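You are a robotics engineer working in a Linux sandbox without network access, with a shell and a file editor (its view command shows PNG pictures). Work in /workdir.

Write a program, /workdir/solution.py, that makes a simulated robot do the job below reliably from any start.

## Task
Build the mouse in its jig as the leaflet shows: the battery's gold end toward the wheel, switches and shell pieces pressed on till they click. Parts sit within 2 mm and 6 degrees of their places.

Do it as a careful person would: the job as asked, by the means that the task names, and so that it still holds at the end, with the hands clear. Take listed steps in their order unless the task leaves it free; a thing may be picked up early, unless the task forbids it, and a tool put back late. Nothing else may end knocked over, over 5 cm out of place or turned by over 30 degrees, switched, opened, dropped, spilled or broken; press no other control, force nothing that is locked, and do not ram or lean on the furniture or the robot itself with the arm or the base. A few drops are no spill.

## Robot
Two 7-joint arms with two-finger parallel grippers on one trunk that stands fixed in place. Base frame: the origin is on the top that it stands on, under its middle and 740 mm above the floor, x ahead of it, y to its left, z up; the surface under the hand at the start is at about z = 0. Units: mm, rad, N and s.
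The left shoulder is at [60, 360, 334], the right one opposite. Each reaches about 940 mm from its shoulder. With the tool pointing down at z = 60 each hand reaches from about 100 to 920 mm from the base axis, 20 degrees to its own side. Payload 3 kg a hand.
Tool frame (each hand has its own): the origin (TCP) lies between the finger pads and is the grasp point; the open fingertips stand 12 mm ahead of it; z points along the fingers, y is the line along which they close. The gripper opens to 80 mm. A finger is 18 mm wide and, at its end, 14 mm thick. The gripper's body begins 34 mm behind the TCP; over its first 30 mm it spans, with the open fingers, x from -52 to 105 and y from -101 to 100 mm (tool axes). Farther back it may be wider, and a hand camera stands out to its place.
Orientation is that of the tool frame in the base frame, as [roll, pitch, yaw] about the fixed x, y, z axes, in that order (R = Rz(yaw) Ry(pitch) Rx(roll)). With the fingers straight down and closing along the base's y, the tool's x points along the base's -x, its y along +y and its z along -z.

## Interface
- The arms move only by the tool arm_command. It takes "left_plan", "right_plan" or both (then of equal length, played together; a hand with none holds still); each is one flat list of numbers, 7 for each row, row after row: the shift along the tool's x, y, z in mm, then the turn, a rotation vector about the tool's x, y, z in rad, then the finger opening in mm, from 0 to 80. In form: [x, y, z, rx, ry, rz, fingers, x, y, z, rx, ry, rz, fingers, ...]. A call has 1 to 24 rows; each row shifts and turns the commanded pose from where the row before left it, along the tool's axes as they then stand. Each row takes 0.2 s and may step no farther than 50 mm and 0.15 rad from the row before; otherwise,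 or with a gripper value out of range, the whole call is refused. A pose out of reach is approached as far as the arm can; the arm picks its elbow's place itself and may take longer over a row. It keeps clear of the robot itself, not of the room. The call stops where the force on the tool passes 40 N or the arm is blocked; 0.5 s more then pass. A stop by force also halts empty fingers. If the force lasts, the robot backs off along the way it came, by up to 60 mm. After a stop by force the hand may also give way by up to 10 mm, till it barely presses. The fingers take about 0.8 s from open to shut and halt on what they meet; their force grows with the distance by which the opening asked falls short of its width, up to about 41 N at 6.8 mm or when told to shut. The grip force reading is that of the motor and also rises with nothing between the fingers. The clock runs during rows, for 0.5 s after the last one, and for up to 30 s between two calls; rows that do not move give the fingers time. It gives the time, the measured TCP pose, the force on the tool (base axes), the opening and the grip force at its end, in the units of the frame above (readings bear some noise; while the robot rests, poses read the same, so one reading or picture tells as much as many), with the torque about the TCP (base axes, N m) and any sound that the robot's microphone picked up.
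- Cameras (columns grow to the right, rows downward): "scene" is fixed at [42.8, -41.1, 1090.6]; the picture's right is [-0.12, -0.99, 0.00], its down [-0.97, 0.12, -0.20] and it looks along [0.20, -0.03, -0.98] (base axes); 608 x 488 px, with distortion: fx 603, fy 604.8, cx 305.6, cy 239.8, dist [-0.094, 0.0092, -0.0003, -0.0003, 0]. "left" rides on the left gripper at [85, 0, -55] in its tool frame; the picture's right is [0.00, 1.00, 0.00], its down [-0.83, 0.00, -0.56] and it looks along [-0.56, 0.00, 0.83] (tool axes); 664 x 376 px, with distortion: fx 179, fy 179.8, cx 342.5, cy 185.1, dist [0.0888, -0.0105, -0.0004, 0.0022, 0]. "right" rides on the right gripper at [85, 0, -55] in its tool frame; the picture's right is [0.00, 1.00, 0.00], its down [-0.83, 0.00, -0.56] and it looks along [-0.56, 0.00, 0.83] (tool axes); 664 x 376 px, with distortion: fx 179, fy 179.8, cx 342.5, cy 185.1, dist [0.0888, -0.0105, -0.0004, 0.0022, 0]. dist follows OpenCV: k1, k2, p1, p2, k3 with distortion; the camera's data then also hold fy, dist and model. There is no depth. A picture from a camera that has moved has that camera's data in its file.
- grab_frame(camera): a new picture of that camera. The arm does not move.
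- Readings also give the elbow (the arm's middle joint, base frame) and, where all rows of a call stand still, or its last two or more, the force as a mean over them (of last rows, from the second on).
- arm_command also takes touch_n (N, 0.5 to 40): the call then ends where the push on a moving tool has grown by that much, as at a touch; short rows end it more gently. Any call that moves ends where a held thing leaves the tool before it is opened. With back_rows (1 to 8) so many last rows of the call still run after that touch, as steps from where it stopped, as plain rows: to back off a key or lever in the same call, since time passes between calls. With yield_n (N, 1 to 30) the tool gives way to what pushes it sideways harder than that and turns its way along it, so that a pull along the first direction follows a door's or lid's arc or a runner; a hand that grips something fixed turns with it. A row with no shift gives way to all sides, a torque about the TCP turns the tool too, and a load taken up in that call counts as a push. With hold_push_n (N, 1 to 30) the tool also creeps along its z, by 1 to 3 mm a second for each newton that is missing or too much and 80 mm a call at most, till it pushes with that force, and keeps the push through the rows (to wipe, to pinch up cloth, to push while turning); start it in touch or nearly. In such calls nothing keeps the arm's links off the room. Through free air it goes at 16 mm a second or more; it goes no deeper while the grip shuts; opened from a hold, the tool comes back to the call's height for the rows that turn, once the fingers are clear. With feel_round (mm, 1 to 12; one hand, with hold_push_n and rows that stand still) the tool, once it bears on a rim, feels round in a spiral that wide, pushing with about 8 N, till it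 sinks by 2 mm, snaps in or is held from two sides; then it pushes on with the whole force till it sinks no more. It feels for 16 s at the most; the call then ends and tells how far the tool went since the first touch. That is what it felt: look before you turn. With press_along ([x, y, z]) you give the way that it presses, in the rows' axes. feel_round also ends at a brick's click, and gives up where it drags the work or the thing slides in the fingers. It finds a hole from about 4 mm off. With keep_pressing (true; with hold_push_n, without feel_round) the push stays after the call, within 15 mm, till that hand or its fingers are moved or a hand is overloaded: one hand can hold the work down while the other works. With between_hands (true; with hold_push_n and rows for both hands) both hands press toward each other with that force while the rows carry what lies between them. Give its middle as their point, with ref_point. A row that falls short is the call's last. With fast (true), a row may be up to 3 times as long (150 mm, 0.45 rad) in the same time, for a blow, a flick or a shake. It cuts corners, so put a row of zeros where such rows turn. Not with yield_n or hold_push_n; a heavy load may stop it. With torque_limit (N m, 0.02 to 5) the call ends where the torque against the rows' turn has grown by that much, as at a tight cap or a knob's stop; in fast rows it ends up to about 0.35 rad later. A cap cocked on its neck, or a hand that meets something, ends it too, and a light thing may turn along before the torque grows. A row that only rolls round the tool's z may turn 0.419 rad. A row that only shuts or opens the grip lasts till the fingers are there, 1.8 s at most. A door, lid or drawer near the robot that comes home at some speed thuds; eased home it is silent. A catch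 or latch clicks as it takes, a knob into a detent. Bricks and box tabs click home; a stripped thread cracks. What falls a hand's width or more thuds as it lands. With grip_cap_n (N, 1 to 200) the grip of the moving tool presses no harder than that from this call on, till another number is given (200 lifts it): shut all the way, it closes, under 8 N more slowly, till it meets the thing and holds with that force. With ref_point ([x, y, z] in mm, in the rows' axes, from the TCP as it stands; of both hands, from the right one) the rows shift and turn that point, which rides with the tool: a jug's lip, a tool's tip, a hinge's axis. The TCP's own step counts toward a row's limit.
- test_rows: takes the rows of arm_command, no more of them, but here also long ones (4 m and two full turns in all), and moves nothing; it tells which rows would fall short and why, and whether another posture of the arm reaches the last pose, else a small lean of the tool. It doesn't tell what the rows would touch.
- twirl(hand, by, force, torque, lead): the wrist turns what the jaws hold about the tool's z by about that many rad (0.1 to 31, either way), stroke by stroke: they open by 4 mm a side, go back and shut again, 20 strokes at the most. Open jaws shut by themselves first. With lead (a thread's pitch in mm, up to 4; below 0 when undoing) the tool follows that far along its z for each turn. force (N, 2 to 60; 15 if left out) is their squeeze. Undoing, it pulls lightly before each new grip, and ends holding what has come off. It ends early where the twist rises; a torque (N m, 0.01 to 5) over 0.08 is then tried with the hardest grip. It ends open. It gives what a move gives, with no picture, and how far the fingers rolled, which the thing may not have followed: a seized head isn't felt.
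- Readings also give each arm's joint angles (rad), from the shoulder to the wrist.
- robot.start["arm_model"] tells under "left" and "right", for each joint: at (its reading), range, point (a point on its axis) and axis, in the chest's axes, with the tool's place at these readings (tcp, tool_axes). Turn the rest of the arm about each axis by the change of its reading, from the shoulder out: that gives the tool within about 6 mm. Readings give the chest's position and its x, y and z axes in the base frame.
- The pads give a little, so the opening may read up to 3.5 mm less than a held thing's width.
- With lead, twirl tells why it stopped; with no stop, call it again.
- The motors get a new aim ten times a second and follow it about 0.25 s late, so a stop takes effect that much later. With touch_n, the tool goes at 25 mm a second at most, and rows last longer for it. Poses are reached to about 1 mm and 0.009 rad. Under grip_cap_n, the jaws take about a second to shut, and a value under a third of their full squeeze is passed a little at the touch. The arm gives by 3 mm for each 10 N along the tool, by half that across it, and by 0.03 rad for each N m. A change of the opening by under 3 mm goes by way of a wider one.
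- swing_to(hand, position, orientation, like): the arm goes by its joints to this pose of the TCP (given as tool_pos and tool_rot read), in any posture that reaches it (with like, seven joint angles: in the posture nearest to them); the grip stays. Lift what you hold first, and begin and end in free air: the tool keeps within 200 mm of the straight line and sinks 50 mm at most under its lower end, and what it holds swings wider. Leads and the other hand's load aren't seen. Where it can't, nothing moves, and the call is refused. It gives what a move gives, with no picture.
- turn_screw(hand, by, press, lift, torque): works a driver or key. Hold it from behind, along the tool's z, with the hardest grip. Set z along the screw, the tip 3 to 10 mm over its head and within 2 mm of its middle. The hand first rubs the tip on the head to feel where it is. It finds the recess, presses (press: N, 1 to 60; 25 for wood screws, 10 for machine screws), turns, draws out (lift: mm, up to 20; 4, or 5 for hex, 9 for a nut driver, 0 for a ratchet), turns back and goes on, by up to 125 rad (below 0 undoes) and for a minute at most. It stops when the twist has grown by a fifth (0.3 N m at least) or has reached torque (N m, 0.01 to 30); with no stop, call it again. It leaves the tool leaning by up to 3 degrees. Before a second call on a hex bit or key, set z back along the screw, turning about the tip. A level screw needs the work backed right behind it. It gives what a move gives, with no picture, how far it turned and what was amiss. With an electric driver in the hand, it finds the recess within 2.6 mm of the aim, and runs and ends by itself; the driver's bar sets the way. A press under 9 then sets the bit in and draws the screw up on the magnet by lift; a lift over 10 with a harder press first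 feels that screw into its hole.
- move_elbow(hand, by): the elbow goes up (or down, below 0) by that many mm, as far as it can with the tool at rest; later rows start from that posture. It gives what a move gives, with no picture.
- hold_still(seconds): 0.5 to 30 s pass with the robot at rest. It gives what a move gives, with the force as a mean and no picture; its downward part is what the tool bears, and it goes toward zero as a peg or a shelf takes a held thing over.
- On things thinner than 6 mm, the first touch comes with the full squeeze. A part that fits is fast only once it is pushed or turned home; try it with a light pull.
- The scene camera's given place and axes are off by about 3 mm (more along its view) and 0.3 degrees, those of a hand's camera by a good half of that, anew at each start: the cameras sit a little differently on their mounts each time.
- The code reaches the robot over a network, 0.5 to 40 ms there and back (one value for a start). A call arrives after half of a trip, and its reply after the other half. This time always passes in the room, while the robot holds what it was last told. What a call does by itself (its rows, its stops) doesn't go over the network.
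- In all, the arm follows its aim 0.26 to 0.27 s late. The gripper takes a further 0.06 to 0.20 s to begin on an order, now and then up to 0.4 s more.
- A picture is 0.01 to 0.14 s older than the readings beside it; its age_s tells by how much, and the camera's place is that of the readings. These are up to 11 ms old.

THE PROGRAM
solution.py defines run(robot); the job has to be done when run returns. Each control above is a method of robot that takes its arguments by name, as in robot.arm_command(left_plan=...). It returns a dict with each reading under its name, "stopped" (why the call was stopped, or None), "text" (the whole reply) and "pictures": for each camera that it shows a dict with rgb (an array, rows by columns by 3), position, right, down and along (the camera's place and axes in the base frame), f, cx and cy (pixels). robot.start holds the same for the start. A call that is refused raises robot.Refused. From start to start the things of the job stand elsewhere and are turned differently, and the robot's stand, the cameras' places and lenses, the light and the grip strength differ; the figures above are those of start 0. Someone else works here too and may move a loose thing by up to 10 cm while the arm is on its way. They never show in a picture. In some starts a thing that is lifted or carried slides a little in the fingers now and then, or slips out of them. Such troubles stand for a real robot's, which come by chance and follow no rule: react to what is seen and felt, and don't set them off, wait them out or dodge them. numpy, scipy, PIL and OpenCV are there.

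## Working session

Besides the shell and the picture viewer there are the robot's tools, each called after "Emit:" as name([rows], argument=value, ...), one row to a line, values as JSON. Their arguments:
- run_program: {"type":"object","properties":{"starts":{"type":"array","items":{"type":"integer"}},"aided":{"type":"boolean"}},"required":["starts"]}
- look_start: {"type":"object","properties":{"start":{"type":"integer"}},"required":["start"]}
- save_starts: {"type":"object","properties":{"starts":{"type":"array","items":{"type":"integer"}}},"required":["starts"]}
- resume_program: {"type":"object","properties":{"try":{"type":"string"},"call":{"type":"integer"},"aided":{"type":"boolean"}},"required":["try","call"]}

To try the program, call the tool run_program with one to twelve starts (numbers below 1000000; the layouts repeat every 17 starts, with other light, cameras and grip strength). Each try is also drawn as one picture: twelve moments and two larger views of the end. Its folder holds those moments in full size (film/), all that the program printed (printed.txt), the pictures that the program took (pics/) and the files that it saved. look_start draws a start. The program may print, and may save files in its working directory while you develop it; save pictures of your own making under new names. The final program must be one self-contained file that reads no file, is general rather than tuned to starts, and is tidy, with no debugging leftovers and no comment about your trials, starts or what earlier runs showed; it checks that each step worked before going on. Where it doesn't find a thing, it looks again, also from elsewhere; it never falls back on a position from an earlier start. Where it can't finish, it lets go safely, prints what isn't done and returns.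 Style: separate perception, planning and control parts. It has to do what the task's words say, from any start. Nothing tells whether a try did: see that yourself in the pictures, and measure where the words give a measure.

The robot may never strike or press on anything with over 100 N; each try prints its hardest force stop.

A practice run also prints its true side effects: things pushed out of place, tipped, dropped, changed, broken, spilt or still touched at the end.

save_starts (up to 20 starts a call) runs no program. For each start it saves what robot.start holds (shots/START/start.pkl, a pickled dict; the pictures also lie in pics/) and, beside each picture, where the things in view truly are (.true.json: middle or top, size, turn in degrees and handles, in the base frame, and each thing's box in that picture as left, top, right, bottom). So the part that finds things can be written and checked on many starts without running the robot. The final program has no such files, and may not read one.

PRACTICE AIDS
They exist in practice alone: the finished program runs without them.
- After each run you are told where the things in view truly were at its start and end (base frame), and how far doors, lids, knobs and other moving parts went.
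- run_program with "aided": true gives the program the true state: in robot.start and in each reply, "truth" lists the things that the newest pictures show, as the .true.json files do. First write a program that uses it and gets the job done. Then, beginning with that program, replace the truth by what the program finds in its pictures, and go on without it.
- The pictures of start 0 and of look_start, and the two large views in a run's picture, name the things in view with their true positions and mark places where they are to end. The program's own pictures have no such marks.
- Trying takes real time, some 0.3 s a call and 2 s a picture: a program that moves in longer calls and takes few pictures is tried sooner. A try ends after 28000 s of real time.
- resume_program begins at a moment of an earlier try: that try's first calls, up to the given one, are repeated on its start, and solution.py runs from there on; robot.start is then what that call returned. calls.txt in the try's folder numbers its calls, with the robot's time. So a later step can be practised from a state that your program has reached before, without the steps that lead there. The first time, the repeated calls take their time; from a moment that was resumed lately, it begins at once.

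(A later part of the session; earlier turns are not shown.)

```bash
cd /workdir && cat src/62_builder.py src/60_arm.py
```

```text
# =============================================================================
# CONTROL: building the mouse
# =============================================================================

class Builder:
    """Fits the parts one after the other, and makes sure of each."""

    def __init__(self, robot):
        readings = dict(robot.start)
        chest = np.array(readings["chest position"])
        room = Room([readings["arm_model"][side]["point"][0] + chest for side in ("left", "right")])
        self.ear = Ear()
        self.arms = left, right = [Arm(robot, side, readings, room, self.ear) for side in ("left", "right")]
        left.other, right.other = right, left
        self.bench = Bench(room)
        self.planner = Planner(self.bench, self.arms)
        self.scout = Scout(robot, self.arms, self.bench, self.planner)
        self.placed = set()
        self.stumbles = 0

    def pick(self, find, approach):
        arm, tool = approach.arm, approach.path[-1]
        arm.other.park()
        arm.opening = approach.opening
        arm.follow(approach, 2)
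        tool = shifted(tool, Z * max(0.3 - self.bench.finger_height(tool[None], approach.opening)[0], 0))
        picture = arm.picture()
        again = find_near(find.kind, [picture], find.pose, self.bench.scenery([find]), sway=(0, 0, 0.1), leeway=TIGHT)
        print('  again', round(again.quality, 2), round(drift(again, find, picture.pose), 2), 'cost', round(approach.cost, 1))
        if again.quality < 0.25 and not find.steady or drift(again, find, picture.pose) > 1.5:
            find.sure = False
            arm.travel(approach.path[0])
            raise Setback("it is no longer where it was seen")
        if not self.grasp(arm, tool, approach, find):
            find.sure = False
            arm.travel(*approach.path[1::-1], step=20)
            raise Setback("the fingers missed it")
        self.scout.forget(find)
        self.stumbles = 0
        arm.travel(approach.lift, approach.path[0], step=20)
        return arm

    def grasp(self, arm, tool, approach, find):
        """Closes the fingers on a part at a tool pose close ahead, and tells whether they hold it."""
        spare = max(1.5 - self.bench.finger_height(tool[None], approach.opening)[0], 0)
        arm.travel(shifted(tool, 15 * approach.retreat), rest=2)
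        arm.glide(shifted(tool, 12 * approach.retreat))
        arm.glide(shifted(tool, spare * Z))
        if np.linalg.norm(arm.force) > 8:
            print('  bumped', arm.force)
            arm.reach.refused.append(arm.joints)
            return False
        if spare:
            arm.move(shifted(arm.aim, Z * min(tool[2, 3] - arm.pose[2, 3], 0)), step=0.4, rest=1, touch_n=3)
        arm.set_fingers(0, GRIP)
        print('  grasp', arm.side, dstr(arm.pose, tool), 'width', arm.width, 'of', round(approach.width, 1), arm.force, round(spare, 1))
        if arm.width < EMPTY or abs(arm.width - approach.width + 1) > 2.5 and not approach.makeshift:
            find.misses += arm.width < EMPTY
            arm.reach.refused.append(arm.joints)
            arm.set_fingers(max(approach.opening, arm.width + RELEASE + 1))
            return False
        error = apply(inverse(tool), arm.pose[:3, 3]) * (1, 0, 1)
        arm.held = Find(find.kind, squared(find.kind, shifted(inverse(tool) @ find.pose, -error), approach.width), quality=1.0)
        return True

    def find_held(self, arm, pictures):
        leeway = (2, 0.5, 2, 0.01, 0.1, 0.01) if len(pictures) > 1 else TIGHT
        find = find_near(arm.held.kind, pictures, arm.held.pose, self.bench.things(), arm.side, (4, 2, 4), (0.1, 0.4, 0.1), leeway)
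        print('  held', len(pictures), dstr(find.pose, arm.held.pose, find.kind.shape.centre), round(find.evidence), round(find.quality, 2), arm.width)
        return find

    def has_slid(self, arm):
        return drift(self.find_held(arm, [arm.picture()]), arm.held, arm.camera.mount) > 1.2

    def meet(self, hold, visit, stages=None):
        visit.arm.park()
        hold.arm.swing(hold.postures[-1], hold.path[-1])
        visit.arm.follow(visit, stages)

    def inspect(self, arm):
        """Measures with both hands' cameras how the part lies in the fingers."""
        pictures = [arm.picture()]
        for _ in range(2):
            cameras = [apply(inverse(picture.hands[arm.side][1]), picture.pose[:3, 3]) for picture in pictures]
            self.meet(*needed(self.planner.inspection(arm, cameras), "it cannot be shown to the other hand"))
            pictures.append(arm.other.picture())
            arm.other.travel(backed(arm.other.aim, STAND_OFF))
        arm.held = self.find_held(arm, pictures)

    def pass_on(self, give, take):
        giver, taker = give.arm, take.arm
        taker.opening = take.opening
        self.meet(give, take, 2)
        giver.held = self.find_held(giver, [giver.picture(), taker.picture()])
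        part = Find(giver.held.kind, giver.pose @ giver.held.pose)
        if not self.grasp(taker, part.pose @ take.grasp, take, part):
            taker.travel(backed(taker.aim, 20), backed(taker.aim, STAND_OFF), step=20)
            raise Setback("the other hand missed it")
        giver.release()
        giver.travel(backed(giver.aim, 20), backed(giver.aim, STAND_OFF), step=20)
        return taker

    def lay_down(self, arm, step=None):
        lay = needed(self.planner.laying(arm, step), "it cannot be laid down")
        arm.other.park()
        arm.follow(lay, 1)
        arm.travel(shifted(lay.path[-1], 12 * Z), rest=1)
        arm.move(shifted(lay.path[-1], -8 * Z), step=0.85, touch_n=3)
        kind, place = arm.held.kind, apply(arm.pose, arm.held.centre)
        print('  laid', LOG.n, place.round(), dstr(arm.pose, lay.path[-1]), (arm.pose @ arm.held.pose)[2, :3])
        arm.release()
        arm.travel(*(backed(arm.aim, distance) for distance in (2, 6, 20)), raised(backed(arm.aim, 20)), step=15)
        return place, kind

    def rake(self, find, approach, stroke):
        arm, tool = approach.arm, approach.path[-1]
        arm.other.park()
        arm.opening = approach.opening
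        arm.follow(approach, 2)
        self.scout.forget(find)
        arm.travel(shifted(tool, 20 * approach.retreat), rest=3)
        arm.glide(shifted(tool, 17 * approach.retreat))
        arm.glide(tool)
        arm.move(shifted(tool, stroke), step=4, touch_n=8)
        arm.travel(shifted(arm.aim, 35 * approach.retreat), approach.path[0], step=20)
        self.scout.examine(find.centre + stroke, find.kind)

    def make_room(self, find, step):
        """Moves a part that lies awkwardly to a better spot, or else a part that is in its way."""
        near = sorted(self.bench.loose, key=lambda other: np.linalg.norm(other.centre - find.centre))
        for other in (other for other in near if np.linalg.norm(other.centre - find.centre) < 110):
            approach = self.planner.makeshift_pick(other)
            if approach and not other.sure:
                return self.scout.review(other)
            if approach:
                arm = self.pick(other, approach)
                had_room = other is find and np.linalg.norm((find.centre - self.bench.free_spot())[:2]) < 25
                return self.scout.examine(*self.lay_down(arm, step if had_room else None))
            raking = other is find and self.planner.raking(find)
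            if raking:
                return self.rake(find, *raking)
        find.sure = False
        raise Setback("there is no room to grasp it")

    def take_up(self, step):
        for _ in range(6):
            find = self.scout.locate(step.kind)
            approach = self.planner.pick(find, step)
            if approach:
                return self.pick(find, approach)
            self.make_room(find, step)
        raise Setback("there is no room to grasp it")

    def fetch(self, step):
        """Gets the part into a hand, held so that it can be seated; gives that hand's way to the seat."""
        arm = next((arm for arm in self.arms if arm.held), None)
        doubtful = arm is not None
        self.stumbles += doubtful
        self.planner.seat_grasps.cache_clear()
        for _ in range(7):
            arm = arm or self.take_up(step)
            if doubtful or step.kind in STEMMED or self.has_slid(arm):
                self.inspect(arm)
            known = arm.held.kind is step.kind and arm.held.quality > 0.2 and self.stumbles < 3
            approach = known and self.planner.seating(arm, step)
            if approach:
                return approach
            meeting = known and self.planner.meeting(arm, step)
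            if meeting:
                arm, doubtful = self.pass_on(*meeting), True
            else:
                self.scout.examine(*self.lay_down(arm, step if known else None))
                arm, doubtful = None, False
        raise Setback("no grasp was found with which it can be seated")

    def seat(self, step, approach):
        arm = approach.arm
        goal = twin_nearest(step.kind, self.bench.entry(step, 0), approach.path[-1] @ arm.held.pose)
        arm.other.park()
        arm.follow(approach, 1)
        arm.travel(shifted(goal, self.bench.base[:3, :3] @ (0, -step.berth, step.lead + 8)) @ inverse(arm.held.pose), rest=1)
        print('  hover', LOG.n, arm.side, pstr(inverse(arm.held.pose)))
        if self.has_slid(arm):
            raise Setback("it slid in the fingers")
        snaps = self.ear.snaps
        self.insert(arm, step, goal)
        if step.clicks and not step.drop and self.ear.snaps == snaps:
            arm.move(shifted(goal, -6 * Z) @ inverse(arm.held.pose), step=0.7, touch_n=PUSH)
            print('   push', dstr(arm.pose @ arm.held.pose, goal, step.foot), vars(self.ear))
        self.placed.add(step)
        arm.release()
        self.lift_off(arm)

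    @staticmethod
    def lift_off(arm):
        arm.travel(*(shifted(arm.aim, height * Z) for height in (1, 3, 6, 12, 20)), raised(shifted(arm.aim, 20 * Z)))

    def insert(self, arm, step, goal):
        """Lowers the part till it touches, again and again round the place, till it sinks into its seat."""
        tool, target = goal @ inverse(arm.held.pose), apply(goal, step.foot)
        hole, error = Hole(self.bench.base[:3, :3], step.doubt), np.zeros(3)
        width, snaps = arm.width, self.ear.snaps
        for attempt in range(18):
            aim = hole.likeliest() - error
            arm.glide(shifted(tool, aim + Z * (step.lead + 1.5)))
            arm.move(shifted(tool, aim + Z * (step.drop - 1.5)), step=0.7, touch_n=min(4 + 2 * attempt, 8))
            foot = apply(arm.pose @ arm.held.pose, step.foot) - target
            print('   poke', foot @ self.bench.base[:3, :3], *vars(self.ear).values(), arm.width)
            if self.ear.snaps > snaps or foot[2] < step.gate:
                return
            if abs(arm.width - width) > 1.2:
                raise Setback("it turned in the fingers")
            hole.missed(foot)
            error += 0.4 * ((foot - aim) * (1, 1, 0) - error)
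        raise Setback("it did not go into its seat")

    def press(self, step, approach, height):
        """Presses a part, which stands about this far above its place, home with the shut fingers."""
        arm, tool = approach.arm, approach.path[-1]
        arm.other.park()
        arm.opening = 0.0
        arm.follow(approach, 1)
        arm.travel(shifted(tool, Z * (height + 16)), rest=2)
        arm.glide(shifted(tool, Z * (height + 8)))
        arm.move(shifted(tool, -6 * Z), step=0.85, touch_n=PUSH if step.clicks else PUSH / 2)
        print('   press', step.kind.name, LOG.n, dstr(arm.pose, tool), vars(self.ear), apply(inverse(self.bench.base), tool[:3, 3]), tool[:3, 2])
        self.lift_off(arm)

    def unfastened(self):
        """How many of the parts that are in and should click have not done so, or have come off again."""
        return sum(step.clicks for step in self.placed) - self.ear.snaps + self.ear.pops

    def refasten(self, spare=0):
        """Presses the fitted parts, the slender ones first, till all that have come off have clicked again."""
        for step in sorted(reversed(self.bench.fitted), key=lambda step: step.kind not in (NOSE, KEY)):
            for _ in range(4):
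                pops, approach = self.ear.pops, step.clicks and self.unfastened() > spare and self.planner.pressing(step)
                if approach:
                    self.press(step, approach, 0)
                if self.ear.pops == pops:
                    break

    def is_home(self, step, find, offset, angle, pressed):
        """Whether a part sits well. Once something has popped off, a missing click may be another part's."""
        if step.clicks:
            return self.unfastened() <= 0 or pressed and self.ear.pops and find.quality > 0.5 and offset < 1.2
        return find.quality > 0.3 and offset < 1.7 and angle < 0.1

    def fit(self, step):
        """Puts a part in its place, presses it home if need be, and makes sure that it sits there."""
        print(LOG.n, step.kind.name, dump(self), clock())
        if step not in self.placed:
            self.seat(step, self.fetch(step))
        for pressed in range(3):
            for find in self.scout.checks(step):
                goal = Find(step.kind, self.bench.goal(step))
                offset, angle = np.linalg.norm(find.centre - goal.centre), separation(find.pose, goal.pose)[1]
                if self.is_home(step, find, offset, angle, pressed):
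                    self.bench.fitted[step] = goal if step.clicks else find
                    return
                if step.clicks and find.quality > 0.5:
                    break
            if find.quality < 0.45 or offset > 6 or angle > 0.3 or pressed == 2:
                break
            self.refasten(spare=step.clicks)
            self.press(step, needed(self.planner.pressing(step), "there is no room to press it"), offset)
        self.placed.remove(step)
        self.scout.last_seen = goal.centre
        if find.quality > 0.8:
            self.bench.loose.append(replace(find, sure=True))
        raise Setback("it does not sit in its place")

    def recover(self):
        """Brings both hands into free air."""
        for arm in sorted(self.arms, key=lambda arm: arm.held is not None):
            arm.aim = arm.pose
            if arm.lost_at is not None:
                self.scout.last_seen, arm.lost_at = arm.lost_at, None
            if separation(arm.pose, arm.other.pose)[0] < STAND_OFF:
                arm.move(backed(arm.aim, STAND_OFF), step=20)
            elif arm.pose[2, 3] < CARRY_HEIGHT - 5:
                arm.move(raised(arm.aim), step=15)

    def persist(self, job, tries):
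        """Tries a job till it works; the last setback is passed on."""
        for _ in range(tries - 1):
            try:
                return job()
            except Setback as reason:
                print('!!', LOG.n, reason, LOG.setback())
                with contextlib.suppress(Setback):
                    self.recover()
        return job()

    def build(self):
        self.persist(self.scout.find_board, 3)
        self.scout.survey()
        for step in STEPS:
            self.persist(functools.partial(self.fit, step), 10)
            for earlier in self.scout.displaced():
                del self.bench.fitted[earlier]
                self.persist(functools.partial(self.fit, earlier), 10)
            self.persist(self.refasten, 3)

    def finish(self):
        """Lays down what is still held and takes the hands away."""
        self.recover()
        for arm in self.arms:
            if arm.held:
                self.lay_down(arm)
        for arm in self.arms:
            arm.park()


def run(robot):
    builder = Builder(robot)
    try:
        builder.build()
        loose = builder.unfastened()
        print(f"All parts are in, but {loose} came off and did not click again." if loose > 0 else "The mouse is built.")
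    except (Setback, Defeat, robot.Refused) as reason:
        names = [step.kind.name for step in builder.bench.unfitted()]
        print(f"Stopped at the {names[0]}: {reason}. Not fitted: {', '.join(names)}.")
    try:
        builder.persist(builder.finish, 3)
    except (Setback, Defeat, robot.Refused) as reason:
        print(f"The hands could not be taken away: {reason}.")
# =============================================================================
# CONTROL: moving the arms
# =============================================================================

GRIP = 25.0
PUSH = 12.0
EMPTY = 0.3


class Setback(Exception):
    """A step did not work; it may be tried again."""


class Defeat(Exception):
    """There is no use in trying again."""


def needed(plan, complaint):
    if plan is None:
        raise Setback(complaint)
    return plan


class Ear:
    """Counts how often a part has snapped home, and how often one has popped off again."""

    def __init__(self):
        self.snaps = self.pops = 0

    def hear(self, sounds):
        self.snaps += sounds.count("snap")
        self.pops += sounds.count("pop")


class Arm:
    """One arm with its gripper and camera."""

    def __init__(self, robot, side, readings, room, ear):
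        self.robot, self.side, self.readings, self.ear = robot, side, readings, ear
        self.kin = Kinematics(readings["arm_model"][side], np.array(readings["chest position"]))
        self.reach = Reach(self.kin, room)
        self.other = None
        self.aim = self.pose
        self.opening = min(80.0, self.width)
        self.camera = HandCamera()
        self.held = self.lost_at = None
        self.bumps = 0

    def read(self, name):
        return np.array(self.readings[f"{self.side}_{name}"], float)

    @property
    def pose(self):
        return pose(Rotation.from_euler("xyz", self.read("tool_rot")).as_matrix(), self.read("tool_pos"))

    @property
    def joints(self):
        return self.read("joint angles")

    @property
    def width(self):
        return float(self.read("grip_width"))

    @property
    def force(self):
        return self.read("contact_force")

    @property
    def balls(self):
        return self.kin.balls(self.joints)[0]

    def call(self, control, **arguments):
        reply = getattr(self.robot, control)(**arguments)
        self.readings.update(reply)
        self.ear.hear(str(reply.get("heard")))
        stopped = reply["stopped"] or ""
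        self.bumps += any(word in stopped for word in ("passed its limit", "blocked"))
        if self.bumps > 4:
            self.bumps = 0
            raise Defeat(f"the {self.side} arm keeps meeting things")
        for arm in (self, self.other):
            if arm.held and (arm.width < EMPTY or arm is self and "left the tool" in stopped):
                arm.held, arm.lost_at, self.aim = None, arm.pose[:3, 3], self.pose
                raise Setback("it slipped out of the fingers")
        return reply

    def rows(self, targets, step):
        rows, at = [], self.aim
        for target in targets:
            shift = target[:3, 3] - at[:3, 3]
            twist = turn_vector(at[:3, :3].T @ target[:3, :3])
            count = int(max(np.linalg.norm(shift) / step, np.linalg.norm(twist) / 0.14)) + 1
            for i in range(count):
                axes = at[:3, :3] @ turn(twist * i / count)
                rows.append([*(axes.T @ shift / count), *(twist / count), self.opening])
            at = target
        return rows

    def move(self, *targets, step=45.0, rest=0, **options):
        """Goes straight through the targets and returns why it stopped early, or None."""
        rows = self.rows(targets, step) + [[0] * 6 + [self.opening]] * rest
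        self.aim = targets[-1].copy() if targets else self.aim
        for first in range(0, len(rows), 24):
            plan = [float(v) for row in rows[first:first + 24] for v in row]
            reply = self.call("arm_command", **{f"{self.side}_plan": plan}, **options)
            stopped = reply["stopped"] or ("out of reach" if "out of reach" in reply["text"] else None)
            if stopped or "hold_push_n" in options or "yield_n" in options:
                self.aim = self.pose
            if stopped:
                return stopped
        return None

    def travel(self, *targets, **options):
        stopped = self.move(*targets, **options)
        if stopped:
            self.reach.refused.append(self.joints)
            raise Setback(f"the {self.side} arm stopped on its way: {stopped}")

    def set_fingers(self, opening, force=None):
        self.opening = float(np.clip(opening, 0, 80))
        self.move(rest=2, **({"grip_cap_n": force} if force else {}))

    def release(self):
        """Stops pushing, opens a little, and opens further if the fingers have come to straddle something."""
        self.held = None
        if self.pose[2, 3] > self.aim[2, 3] + 0.4:
            self.move(shifted(self.aim, Z * (self.pose[2, 3] - self.aim[2, 3])))
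        self.set_fingers(self.width + RELEASE + 1)
        if self.width > self.opening + 1:
            self.set_fingers(self.width + RELEASE)

    def swing_straight(self, joints, target):
        """Goes by the joints to a posture; where that is refused, the tool traces the same way."""
        try:
            reply = self.call("swing_to", hand=self.side, position=target[:3, 3].tolist(), like=joints.tolist(),
                              orientation=Rotation.from_matrix(target[:3, :3]).as_euler("xyz").tolist())
        except self.robot.Refused:
            between = np.linspace(self.joints, joints, 3 + int(np.abs(joints - self.joints).max() / 0.12))[1:-1]
            self.reach.refused.append(joints)
            self.travel(*self.kin.forward(between)[0], target, rest=1)
            self.reach.refused.pop()
            return
        self.aim = self.pose if reply["stopped"] else target.copy()
        if reply["stopped"]:
            self.reach.refused.append(joints)
            raise Setback(f"the {self.side} arm stopped in a swing: {reply['stopped']}")

    def swing(self, joints, target):
        """Goes by the joints to a posture, round whatever is in the way."""
        way = self.reach.way(self.joints, joints, self.other.balls)
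        if way is None:
            self.reach.refused.append(joints)
            raise Setback(f"the {self.side} arm finds no free way")
        for via in way[:-1]:
            self.swing_straight(via, self.kin.forward(via)[0][0])
        self.swing_straight(joints, target)

    def park(self):
        """Waits beside the work board, out of the other arm's way."""
        target = pose(DOWN, self.kin.shoulder * (1, 1, 0) + (320, np.sign(self.kin.shoulder[1]) * 110, 470))
        if separation(self.pose, target)[0] > 20:
            self.swing(self.reach.postures([[target]])[0][0, 0], target)

    def follow(self, approach, stages=None):
        self.swing(approach.postures[0], approach.path[0])
        if approach.path[1:stages]:
            self.travel(*approach.path[1:stages], rest=1)

    def glide(self, target):
        """Goes a short way by the joints, which ends more exactly than a straight move."""
        self.swing_straight(self.kin.solve(target, [self.joints], 8, relax=False)[0][0], target)

    def shot(self):
        data = self.robot.grab_frame(camera=self.side)["pictures"][self.side]
        hands = {arm.side: (arm.width, arm.pose) for arm in (self, self.other)}
        return {**data, "side": self.side, "tool": self.pose, "hands": hands}

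    def picture(self):
        return self.camera.picture(self.shot())
```

```bash
cd /workdir && cat src/44_plan.py
```

```text
CARRY_HEIGHT = 110.0
RELEASE = 4.0
SQUEEZE = 1.5
STAND_OFF = 80.0
PASSING_COST = 2.0
DEAD_END = 12.0
STROKE = 45.0


@dataclass(eq=False)
class Approach:
    """How an arm comes to a tool pose: it swings to the start of `path`, then goes straight along it."""
    arm: object
    postures: np.ndarray
    path: list
    cost: float
    width: float = 0.0
    opening: float = 0.0
    grasp: np.ndarray = None
    lift: np.ndarray = None
    makeshift: bool = False
    number: int = 0

    @property
    def retreat(self):
        return unit(self.path[-2][:3, 3] - self.path[-1][:3, 3])


def backed(tool, distance):
    return shifted(tool, -distance * tool[:3, 2])


def raised(tool, height=CARRY_HEIGHT):
    return shifted(tool, Z * max(height - tool[2, 3], 0))


def retreats(tools):
    """Directions in which hands may leave these poses: straight back, then more toward the work board."""
    return -tools[:, :3, 2], unit(X - tools[:, :3, 2])


def way_to_grasp(tool, retreat):
    """Comes down from the middle of the table, where there is most room."""
    near = shifted(tool, 35 * retreat)
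    return [shifted(raised(near), X * np.clip(300 - tool[0, 3], -20, 70)), near, tool]


def levelled(tools):
    """The tool poses, each tipped by a few degrees about the fingertips so that these come evenly near the ground."""
    across, along = (np.arctan2(tools[:, 2, i], -tools[:, 2, 2]) for i in (1, 0))
    twists = np.outer(np.clip(across, -0.15, 0.15), X) - np.outer(along * (np.abs(along) < 0.14), Y)
    return tools @ np.array([turned_about(np.eye(4), twist, 0.8 * TIP * Z) for twist in twists]).reshape(-1, 4, 4)


def squared(kind, held, width):
    """A part's pose in the tool frame once the pads have turned it flat against themselves."""
    spans = np.array([(held @ twin)[:3, :3] @ hold.span for twin in kind.symmetries for hold in kind.holds])
    span = unit(spans[np.linalg.norm(np.abs(spans) - width * Y, axis=1).argmin()])
    return turned_about(held, np.cross(span * np.sign(span[1]), Y), 0.8 * TIP * Z) if abs(span[1]) > 0.98 else held


def way_to_seat(tool):
    return [raised(tool), shifted(tool, 30 * Z), tool]


def flat_presses(skin, foot, axes):
    """Tool poses in which the ends of the shut fingers lie on a part, each with a cost."""
    for spin, shift in itertools.product(spins(Z, 4), lattice(1.5, 15, 15, 0)):
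        tool = pose(axes @ spin[:3, :3] @ DOWN, foot + shift)
        local = apply(inverse(tool), skin)
        under, near = (np.flatnonzero((np.abs(local[:, :2]) < size).all(1)) for size in ((8.1, 13.1), (10, 15)))
        if len(under):
            depth = local[under, 2].min()
            first = skin[under[local[under, 2] < depth + 0.4]]
            on_slope = local[near, 2].min() < depth - 0.3
            cost = 0.3 * np.linalg.norm((first.mean(0) - foot)[:2]) + 0.03 * np.linalg.norm(shift) + 1.5 * on_slope
            yield tool @ pose(None, Z * (depth - TIP)), cost


def corner_presses(skin, foot):
    """Tool poses in which one corner of the shut fingers stands on a part, each with a cost."""
    spot = skin[(skin[:, 2] - 20 * np.maximum(np.linalg.norm((skin - foot)[:, :2], axis=1), 1)).argmax()]
    for spin, side in itertools.product(spins(Z, 12), (-1, 1)):
        rotation = spin[:3, :3] @ turn((0.35, 0.35 * side, 0)) @ DOWN
        corners = FINGER_MARKS @ rotation.T
        yield pose(rotation, spot - corners[corners[:, 2].argmin()]), 3.5


def leaning(tools):
    return 2.5 * (1 + tools[..., 2, 2])


def cheapest(options):
    best = min(options, key=lambda option: option.cost, default=None)
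    return best if best and np.isfinite(best.cost) else None


def least(costs, count):
    order = np.argsort(costs)[:count]
    return order[np.isfinite(costs[order])]


def camera_tools(target, distance, directions, prices):
    """Tool poses whose camera sees the target from the given directions, and their costs."""
    cameras = np.array([pose(tool_axes(-d, np.cross(d, Z)), target + distance * d) for d in directions])
    aims = np.array([pose(turn(X * up) @ turn(Y * aside)) for up, aside in ((-0.3, 0), (-0.3, 0.55), (-0.3, -0.55), (0.05, 0), (-0.5, 0))])
    tools = cameras[:, None, None] @ np.array(spins(Z, 12))[:, None] @ aims @ inverse(CAMERA_MOUNT)
    return tools.reshape(-1, 4, 4), (np.repeat(prices, 12)[:, None] + (0, 0.1, 0.1, 0.15, 0.3)).ravel()


class Hole:
    """Where a seat may lie round its expected place, given where the part has failed to go in."""

    def __init__(self, axes, doubt):
        self.places = lattice(0.1, *doubt, 0) @ axes.T
        self.belief = (1 + np.square(self.places).sum(1) / 0.5) ** -2.5
        self.overlap = np.exp(-np.square(self.places[:, None] - self.places).sum(-1) / 0.2)

    def likeliest(self):
        return self.places[(self.overlap @ self.belief).argmax()]

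    def missed(self, place):
        self.belief *= 1 - 0.9 * np.exp(-np.square(self.places - place)[:, :2].sum(1) / 0.15)


class Rake:
    """The ways in which the lower finger of a wide-open hand can push a part toward more room."""

    SPREAD = 70.0

    def __init__(self, find, bench):
        self.centre, self.skin = find.centre, apply(find.pose, thinned(find.kind.shape.skin, 2))
        ways = np.array(spins(Z, 72))[:, :3, 0]
        swept = self.skin + ways[:, None, None] * np.arange(0, STROKE + 1, 3)[:, None, None]
        gaps = np.minimum(skins_of(bench.things([find])).query(swept)[0] - 3, bench.ground_gap(swept)).min(2)
        ends = self.centre + np.r_[ways, [0 * X]] * STROKE
        room = np.minimum(bench.room.distance(ends + 80 * Z), 130) + np.minimum(skins_of(bench.scenery([find])).query(ends)[0], 30)
        gains = np.where((gaps > gaps[:, :1] - 1).all(1), room[:-1] - room[-1], 0)
        self.ways, self.prices = ways[gains > 8], 30 / gains[gains > 8]

    def tips(self, tools):
        sides = -np.sign(tools[:, 2, 1:2]) * tools[:, :3, 1]
        return tools[:, :3, 3] + TIP * tools[:, :3, 2] + (self.SPREAD / 2 + 10) * sides

    def way_of(self, tools):
        return ((self.centre - self.tips(tools)) @ self.ways.T).argmax(1)

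    def options_at(self, tools):
        """Shifts the tool poses so that the finger stands close behind the part; it should meet it low and squarely."""
        way, tips, heights = self.way_of(tools), self.tips(tools), self.skin[:, 2]
        ways, across = self.ways[way], np.cross(self.ways[way], Z)
        behind = ((self.centre - self.skin) @ self.ways.T).max(0)[way, None] + 13
        starts = self.centre - behind * ways + across * np.clip(((tips - self.centre) * across).sum(1), -6, 6)[:, None]
        starts[:, 2] = np.maximum(tips[:, 2], heights.min() + np.abs(tools[:, 2, :2]) @ (9, 7) + 1.2)
        along = np.einsum("ni,nij->nj", ways, tools[:, :3, :2])
        faces = np.einsum("nij,nj->ni", tools[:, :3, :2], np.trunc(along / np.abs(along).max(1)[:, None]))
        costs = 4 * (starts[:, 2] + 8 * faces[:, 2] - heights.min()) / np.ptp(heights)
        costs += 5 * np.square(unit(faces * (1, 1, 0)) - ways).sum(1)
        return Grasps(shifted(tools, starts - tips), np.full(len(tools), self.SPREAD), costs + self.prices[way])[costs < 2.8]


class Planner:
    """Chooses grasps, passes between the hands, and places to look from."""

    def __init__(self, bench, arms):
        self.bench, self.arms = bench, arms
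        self.random = np.random.default_rng(1)
        self.seat_grasps = functools.cache(self.seat_grasps)

    @staticmethod
    def approaches(arm, paths, costs, others=None):
        if not len(paths):
            return []
        postures, strains = arm.reach.postures([path[::-1] for path in paths], others, arm.joints)
        return [Approach(arm, track[::-1], path, cost + strain)
                for track, path, cost, strain in zip(postures, paths, costs, strains)]

    def hand_clearance(self, tools):
        """How far the hand stays from the room and from a safe height over all loose parts."""
        balls = apply_each(tools, HAND_BALLS[:, :3])
        return (np.minimum(self.bench.room.distance(balls), balls[..., 2] - LOOSE_TOP) - HAND_BALLS[:, 3]).min(1)

    def seat_grasps(self, step):
        """For each arm, the grasps with which it can set the part in its place."""
        grasps, twins = grasps_of(step.kind), np.array(step.kind.symmetries)
        tools = (self.bench.entry(step, step.drop) @ twins[:, None] @ grasps.poses).reshape(-1, 4, 4)
        number = np.tile(np.arange(len(grasps.costs)), len(twins))
        alike = self.bench.known(step.kind)
        costs = self.bench.crowding(tools, grasps.widths[number] + RELEASE, alike)
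        free = np.isfinite(costs)
        costs[free] += self.bench.crowding(tools[free], grasps.widths[number[free]] - SQUEEZE, alike, -step.margin)
        costs += grasps.costs[number] + leaning(tools)
        chosen, result = least(costs, 160 if step.kind in STEMMED else 90), {}
        for arm in self.arms:
            best = np.full(len(grasps.costs), np.inf)
            options = self.approaches(arm, [way_to_seat(tool) for tool in tools[chosen]], costs[chosen])
            np.minimum.at(best, number[chosen], [option.cost for option in options])
            result[arm] = Grasps(grasps.poses, grasps.widths, best)
        return result

    def pick_options(self, grasps, without):
        """Of the grasps on a loose part (tool poses here), those with room: their numbers, openings and costs."""
        narrow = self.bench.crowding(grasps.poses, grasps.widths + RELEASE, without) + 0.4
        free = np.flatnonzero(np.isfinite(narrow))
        grasps, narrow = grasps[free], narrow[free]
        wide = self.bench.crowding(grasps.poses, grasps.widths + 2 * RELEASE, without)
        return free, grasps.widths + RELEASE * (1 + (wide < narrow)), np.minimum(wide, narrow) + grasps.costs + 0.6 * leaning(grasps.poses)

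    def picks(self, arm, find, grasps, openings, costs):
        """The best of the options that the arm can come to, as a list of one or none."""
        costs = costs + arm.reach.awkwardness(grasps.poses)
        number, ways, costs = np.tile(np.arange(len(costs)), 2), np.concatenate(retreats(grasps.poses)), np.r_[costs, costs + 2]
        tools, order, best = grasps.poses[number], least(costs, 1400), []
        skin = apply(find.pose, find.kind.shape.skin)
        for chosen in np.split(order, range(40, len(order), 40)):
            if best and best[0].cost < costs[chosen[0]] + 0.8:
                break
            for distance in (5, 11, 20, 32):
                hands = shifted(tools[chosen], distance * ways[chosen]), openings[number[chosen]]
                chosen = chosen[np.isfinite(self.bench.crowding(*hands, [find])) & (gaps_to_points(*hands, skin, True) > 0)]
            found = self.approaches(arm, list(map(way_to_grasp, tools[chosen], ways[chosen])), costs[chosen])
            for approach, i in sorted(zip(found, number[chosen]), key=lambda pair: pair[0].cost):
                if approach.cost < (best[0].cost if best else np.inf) and self.bench.way_is_clear(*approach.path[::-1]):
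                    lift = shifted(tools[i], 18 * Z)
                    if not self.bench.way_is_clear(tools[i], lift, approach.path[0]):
                        lift = approach.path[1]
                    best = [replace(approach, number=i, width=grasps.widths[i], opening=openings[i], lift=lift)]
        return best

    def pick(self, find, step):
        """The best way to pick a part up so that it can be seated, at once or by the other hand."""
        grasps, twins, seats = grasps_of(find.kind), np.array(find.kind.symmetries), self.seat_grasps(step)
        tools = (find.pose @ twins[:, None] @ grasps.poses).reshape(-1, 4, 4)
        downward = np.flatnonzero(tools[:, 2, 2] < -0.5)
        number = downward % len(grasps.costs)
        options = Grasps(levelled(tools[downward]), grasps.widths[number], grasps.costs[number])
        free, openings, costs = self.pick_options(options, [find])
        options, number = options[free], number[free]
        found = [pick for arm in self.arms for pick in self.picks(arm, find, options, openings, costs + seats[arm].costs[number])]
        if not found or cheapest(found).cost > 5:
            for arm in self.arms:
                onward = np.full(len(grasps.costs), DEAD_END)
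                for i in list(dict.fromkeys(number[least(costs + arm.reach.awkwardness(options.poses), len(costs))]))[:260]:
                    onward[i] = self.takings(arm, grasps.poses[i], grasps.widths[i], step).costs.min(initial=DEAD_END)
                found += self.picks(arm, find, options, openings, costs + PASSING_COST + onward[number])
        return cheapest(found)

    def leaning_tools(self, place, count):
        """Tool poses at one place that point more or less down."""
        tools = np.tile(pose(None, place), (count, 1, 1))
        angles = self.random.uniform((-np.pi, -0.8, -0.45), (np.pi, 0.8, 0.45), (count, 3))
        tools[:, :3, :3] = Rotation.from_euler("ZYX", angles).as_matrix() @ DOWN
        return tools

    def fittest(self, options, slack):
        """The tool poses that have most room and cost least, no two of one attitude."""
        tools = options.poses
        costs = options.costs + self.bench.crowding(tools, options.widths + RELEASE, slack=slack)
        costs += np.min([arm.reach.awkwardness(tools) for arm in self.arms], 0) + self.random.uniform(0, 2, len(tools))
        tools = tools[least(costs, 3000)]
        tools = tools[np.sort(np.unique(np.round(tools[:, :3, :3] / 0.12), axis=0, return_index=True)[1])]
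        clear = (tool for tool in tools if self.bench.room.distance(apply(tool, BODY_SKIN)).min() > 4 - 2 * slack)
        return np.array(list(itertools.islice(clear, 300)))

    def varied(self, tools):
        """The tool poses, each turned about the fingertips and shifted a little."""
        moves = np.tile(np.eye(4), (len(tools), 1, 1))
        moves[:, :3, :3] = turn(self.random.normal(0, 0.07, (len(tools), 3)))
        return tools @ shifted(moves, self.random.normal(TIP * (Z - moves[:, :3, 2]), 1.2))

    def bred(self, options_at, tools):
        """Varies the fittest of the options at these tool poses over some generations, asking for ever more room."""
        options = options_at(tools)
        for slack in (5, 2.5, 1.2, 0.5):
            parents = self.fittest(options, slack)
            if len(parents):
                options = options_at(np.r_[parents, self.varied(self.random.choice(parents, 3000))])
        return options

    def makeshift_pick(self, find):
        """Any way to get hold of a part that lies awkwardly, good enough to carry it to a free spot."""
        skin = apply(find.pose, find.kind.shape.skin)
        tools = self.leaning_tools((*find.centre[:2], skin[:, 2].max() + 8), 12000)
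        tools = tools[self.bench.ground_gap(apply_each(tools, BODY_MARKS)).min(1) > -0.5 * find.kind.shape.radius]
        if not len(tools):
            return None
        tools = self.random.choice(tools, 40000)
        spots = self.random.uniform((-8, 0, 5), (8, 0, 11), (len(tools), 3))
        tools[:, :3, 3] = self.random.choice(skin, len(tools)) - np.einsum("nij,nj->ni", tools[:, :3, :3], spots)
        tools = tools[apply_each(tools, FINGER_MARKS)[..., 2].min(1) > skin[:, 2].min() - 1]
        options = self.bred(functools.partial(makeshift_grasps, find), tools)
        free, openings, costs = self.pick_options(options, [])
        best = cheapest([pick for arm in self.arms for pick in self.picks(arm, find, options[free], openings, costs)])
        return best and replace(best, makeshift=True)

    def raking(self, find):
        """How to set one finger behind a part that cannot be grasped, and the stroke that pushes it toward more room."""
        rake = Rake(find, self.bench)
        if not len(rake.ways):
            return None
        tools = self.leaning_tools(find.centre * (1, 1, 0), 30000)
        starts = self.random.normal(find.centre * (1, 1, 0) - 25 * self.random.choice(rake.ways, len(tools)), (4, 4, 0))
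        options = self.bred(rake.options_at, shifted(tools, starts - rake.tips(tools)))
        free, openings, costs = self.pick_options(options, [])
        options = options[free]
        strokes = STROKE * rake.ways[rake.way_of(options.poses)]
        for share in (0.3, 0.6, 1.0):
            costs += 0.3 * self.bench.crowding(shifted(options.poses, share * strokes), openings, [find])
        best = cheapest([pick for arm in self.arms for pick in self.picks(arm, find, options, openings, costs)])
        return best and (best, strokes[best.number])

    def takings(self, giver, grasp, width, step):
        """The grasps with which the other hand can take a held part over and then seat it."""
        seats, twins = self.seat_grasps(step)[giver.other], np.array(step.kind.symmetries)
        seats = seats[least(seats.costs, max(8, 130 // len(twins)))]
        poses = (twins[:, None] @ seats.poses).reshape(-1, 4, 4)
        return beside(grasp, width, Grasps(poses, np.tile(seats.widths, len(twins)), np.tile(seats.costs, len(twins))))

    def relays(self, giver, grasp, width, step):
        """The grasps with which the other hand can take a held part over and hand it back ready to be seated."""
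        relays = beside(grasp, width, grasps_of(step.kind))
        relays = relays[least(relays.costs, 80)]
        relays.costs += [self.takings(giver.other, *hold, step).costs.min(initial=np.inf) for hold in zip(relays.poses, relays.widths)]
        return relays

    def seating(self, arm, step):
        """How the arm brings a part that it holds to where it may be let go."""
        tools = self.bench.entry(step, step.drop) @ np.array(step.kind.symmetries) @ inverse(arm.held.pose)
        costs = self.bench.crowding(tools, arm.width, slack=1.2 - step.margin) + leaning(tools)
        costs += self.bench.crowding(tools, arm.width + RELEASE + 1, slack=1.2)
        chosen = least(costs, 12)
        return cheapest(self.approaches(arm, [way_to_seat(tool) for tool in tools[chosen]], costs[chosen]))

    def pressing(self, step):
        """How to bring a shut hand's tips onto a part, right over its foot: flat, or else with one corner."""
        goal, part = self.bench.goal(step), self.bench.fitted.get(step)
        skin, foot = apply(goal, step.kind.shape.skin), apply(goal, step.foot)
        tools, costs = map(np.array, zip(*flat_presses(skin, foot, goal[:3, :3]), *corner_presses(skin, foot)))
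        costs += self.bench.crowding(tools, 0, [part], slack=0 if part else 0.7)
        chosen = least(costs, 20)
        return cheapest([option for arm in self.arms for option in self.approaches(
            arm, [way_to_seat(tool) for tool in tools[chosen]], costs[chosen] + 0.001 * np.linalg.norm(foot - arm.pose[:3, 3]))])

    def laying(self, arm, step=None):
        """How to lay a held part on a free spot: as it hangs, or as suits the step, or else tipped so that it topples."""
        kind, spot, found = arm.held.kind, self.bench.free_spot(), []
        ups = [(arm.pose @ arm.held.pose)[2, :3], -arm.held.pose[2, :3]]
        rests = kind.rests + kind.shape.rests[:4] + [Z] * (kind not in STEMMED)
        if step:
            ups = list(unit(ups[1] + 0.7 * unit(np.cross(ups[1], self.random.normal(size=(3, 3)))))) + ups[1:]
        for up in rests + ups if step else ups:
            parts = np.array([lying(kind, up, heading, spot) for heading in np.arange(24) * np.pi / 12])
            twins = (parts[:, None] @ np.array(kind.symmetries)).reshape(-1, 4, 4)
            tools = pose(None, Z) @ twins @ inverse(arm.held.pose)
            drops = np.maximum(-self.bench.finger_height(tools, arm.width + RELEASE), 0)
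            tools[:, 2, 3] += drops
            costs = self.bench.crowding(tools, arm.width + RELEASE, slack=0.7) + 0.5 * leaning(tools) + drops
            chosen = least(costs, 30)
            lay = cheapest(self.approaches(arm, [way_to_seat(tool) for tool in tools[chosen]], costs[chosen]))
            if lay and step:
                at_rest = not any(up is other for other in ups)
                pick = at_rest and self.pick(Find(kind, shifted(lay.path[-1], -Z) @ arm.held.pose), step)
                lay.cost += (pick.cost if pick else DEAD_END) + self.random.uniform(0, 1)
            found += [lay] if lay else []
        return cheapest(found) if step else next(iter(found), None)

    def rendezvous(self, holder, guest_tool):
        """Approaches that bring the holder's hand, and the other hand to a pose in its tool frame, together."""
        own = np.tile(np.eye(4), (4000, 1, 1))
        own[:, :3, :3] = Rotation.random(len(own), self.random).as_matrix()
        places = self.random.uniform((70, 20, 75), (130, 140, 160), (len(own), 3))
        places[::2, 0] *= -1
        own[:, :3, 3] = apply(self.bench.jig, places)
        tools, costs = {holder: own, holder.other: own @ guest_tool}, 0.006 * places[:, 2]
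        for arm, tool in tools.items():
            room = np.minimum(self.hand_clearance(tool), self.hand_clearance(tool @ pose(None, -STAND_OFF * Z)))
            easy = unit((0.25, -np.sign(arm.kin.shoulder[1]), -1))
            costs += np.where(room > 15, 1 - tool[:, :3, 2] @ easy, np.inf)
        chosen = least(costs, 40)
        pairs = zip(*(self.approaches(arm, [[backed(t, STAND_OFF), backed(t, 40), t] for t in tool[chosen]], costs[chosen] / 4)
                      for arm, tool in tools.items()))
        for hold, visit in sorted(pairs, key=lambda pair: pair[0].cost + pair[1].cost):
            if hold.cost + visit.cost < 4 and all(
                    a.arm.reach.clearance(a.postures, b.arm.kin.balls(b.postures[-1])[0], hand=False).min() > 0
                    for a, b in ((hold, visit), (visit, hold))):
                return hold, visit
        return None

    def meeting(self, giver, step):
        """Where the hands meet to pass a part on: the giver's approach and the taker's, or None."""
        hold = giver, inverse(giver.held.pose), giver.width, step
        takings = self.takings(*hold)
        if step.kind in SHELLS and np.isinf(takings.costs).all():
            takings = self.relays(*hold)
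        for i in least(takings.costs, 6):
            pair = self.rendezvous(giver, giver.held.pose @ takings.poses[i])
            if pair:
                take = pair[1]
                take.width, take.opening, take.grasp = takings.widths[i], takings.widths[i] + 1.5 * RELEASE, takings.poses[i]
                return pair
        return None

    def inspection(self, holder, cameras):
        """How to show a held part to the other hand from a side that the given cameras (tool frame) do not see it from.

        Gives the holder's approach and the viewer's, or None.
        """
        held, shape = holder.held, holder.held.kind.shape
        rays = apply(held.pose, thinned(shape.skin, shape.radius / 3))[:, None, None] + ASPECTS[:, None] * np.geomspace(2, 100, 14)[:, None]
        hidden = np.any([box_distance(rays, *box) < 0 for box in hand_boxes(holder.width + 1)], axis=(0, 3)).mean(0)
        breadth = np.abs(ASPECTS @ held.pose[:3, :3] @ shape.normals.T) @ shape.areas
        repeated = sum(ramp(np.abs(ASPECTS @ unit(camera - held.centre)), 0.4, 1) for camera in cameras)
        prices = 3 * hidden + 3 * repeated - 2 * breadth / breadth.max()
        tools, costs = camera_tools(held.centre, 78 + shape.radius, ASPECTS, prices)
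        chosen = least(costs + np.square(tools[:, 2, 2] + 0.2), 600)
        gaps = gaps_between_hands(tools[chosen], holder.width, holder.other.width)
        for i in chosen[np.minimum(*gaps) > 18][:40:5]:
            pair = self.rendezvous(holder, tools[i])
            if pair:
                return pair
        return None

    def viewpoint(self, target, distance, merit):
        """How to bring a camera to look at the target; `merit` gives a cost for each direction from the target."""
        directions = ASPECTS[ASPECTS[:, 2] > 0.25]
        tools, costs = map(np.concatenate, zip(*(camera_tools(target, distance + further, directions, merit(directions) + further / 70)
                                                 for further in (0, 35, 80))))
        costs = np.where(self.hand_clearance(tools) > 14, costs + 0.2 * leaning(tools), np.inf)
        costs += np.exp(-(self.bench.room.distance(apply_each(tools, HAND_BALLS[:, :3])) - HAND_BALLS[:, 3]).min(1) / 25)
        found = []
        for arm in self.arms:
            own = costs + 0.1 * np.linalg.norm(turn_vector(tools[:, :3, :3] @ arm.pose[:3, :3].T), axis=1)
            own += 0.001 * np.linalg.norm(target - arm.pose[:3, 3])
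            chosen = least(own, 2500)
            for batch in (chosen[:16], chosen[16:200:4], chosen[200:900:10], chosen[900::20]):
                if len(batch) and not (found and cheapest(found).cost < own[batch[0]] + 0.5):
                    options = self.approaches(arm, [[tool] for tool in tools[batch]], own[batch])
                    found += [option for option in options if np.isfinite(option.cost)]
        return cheapest(found)
```

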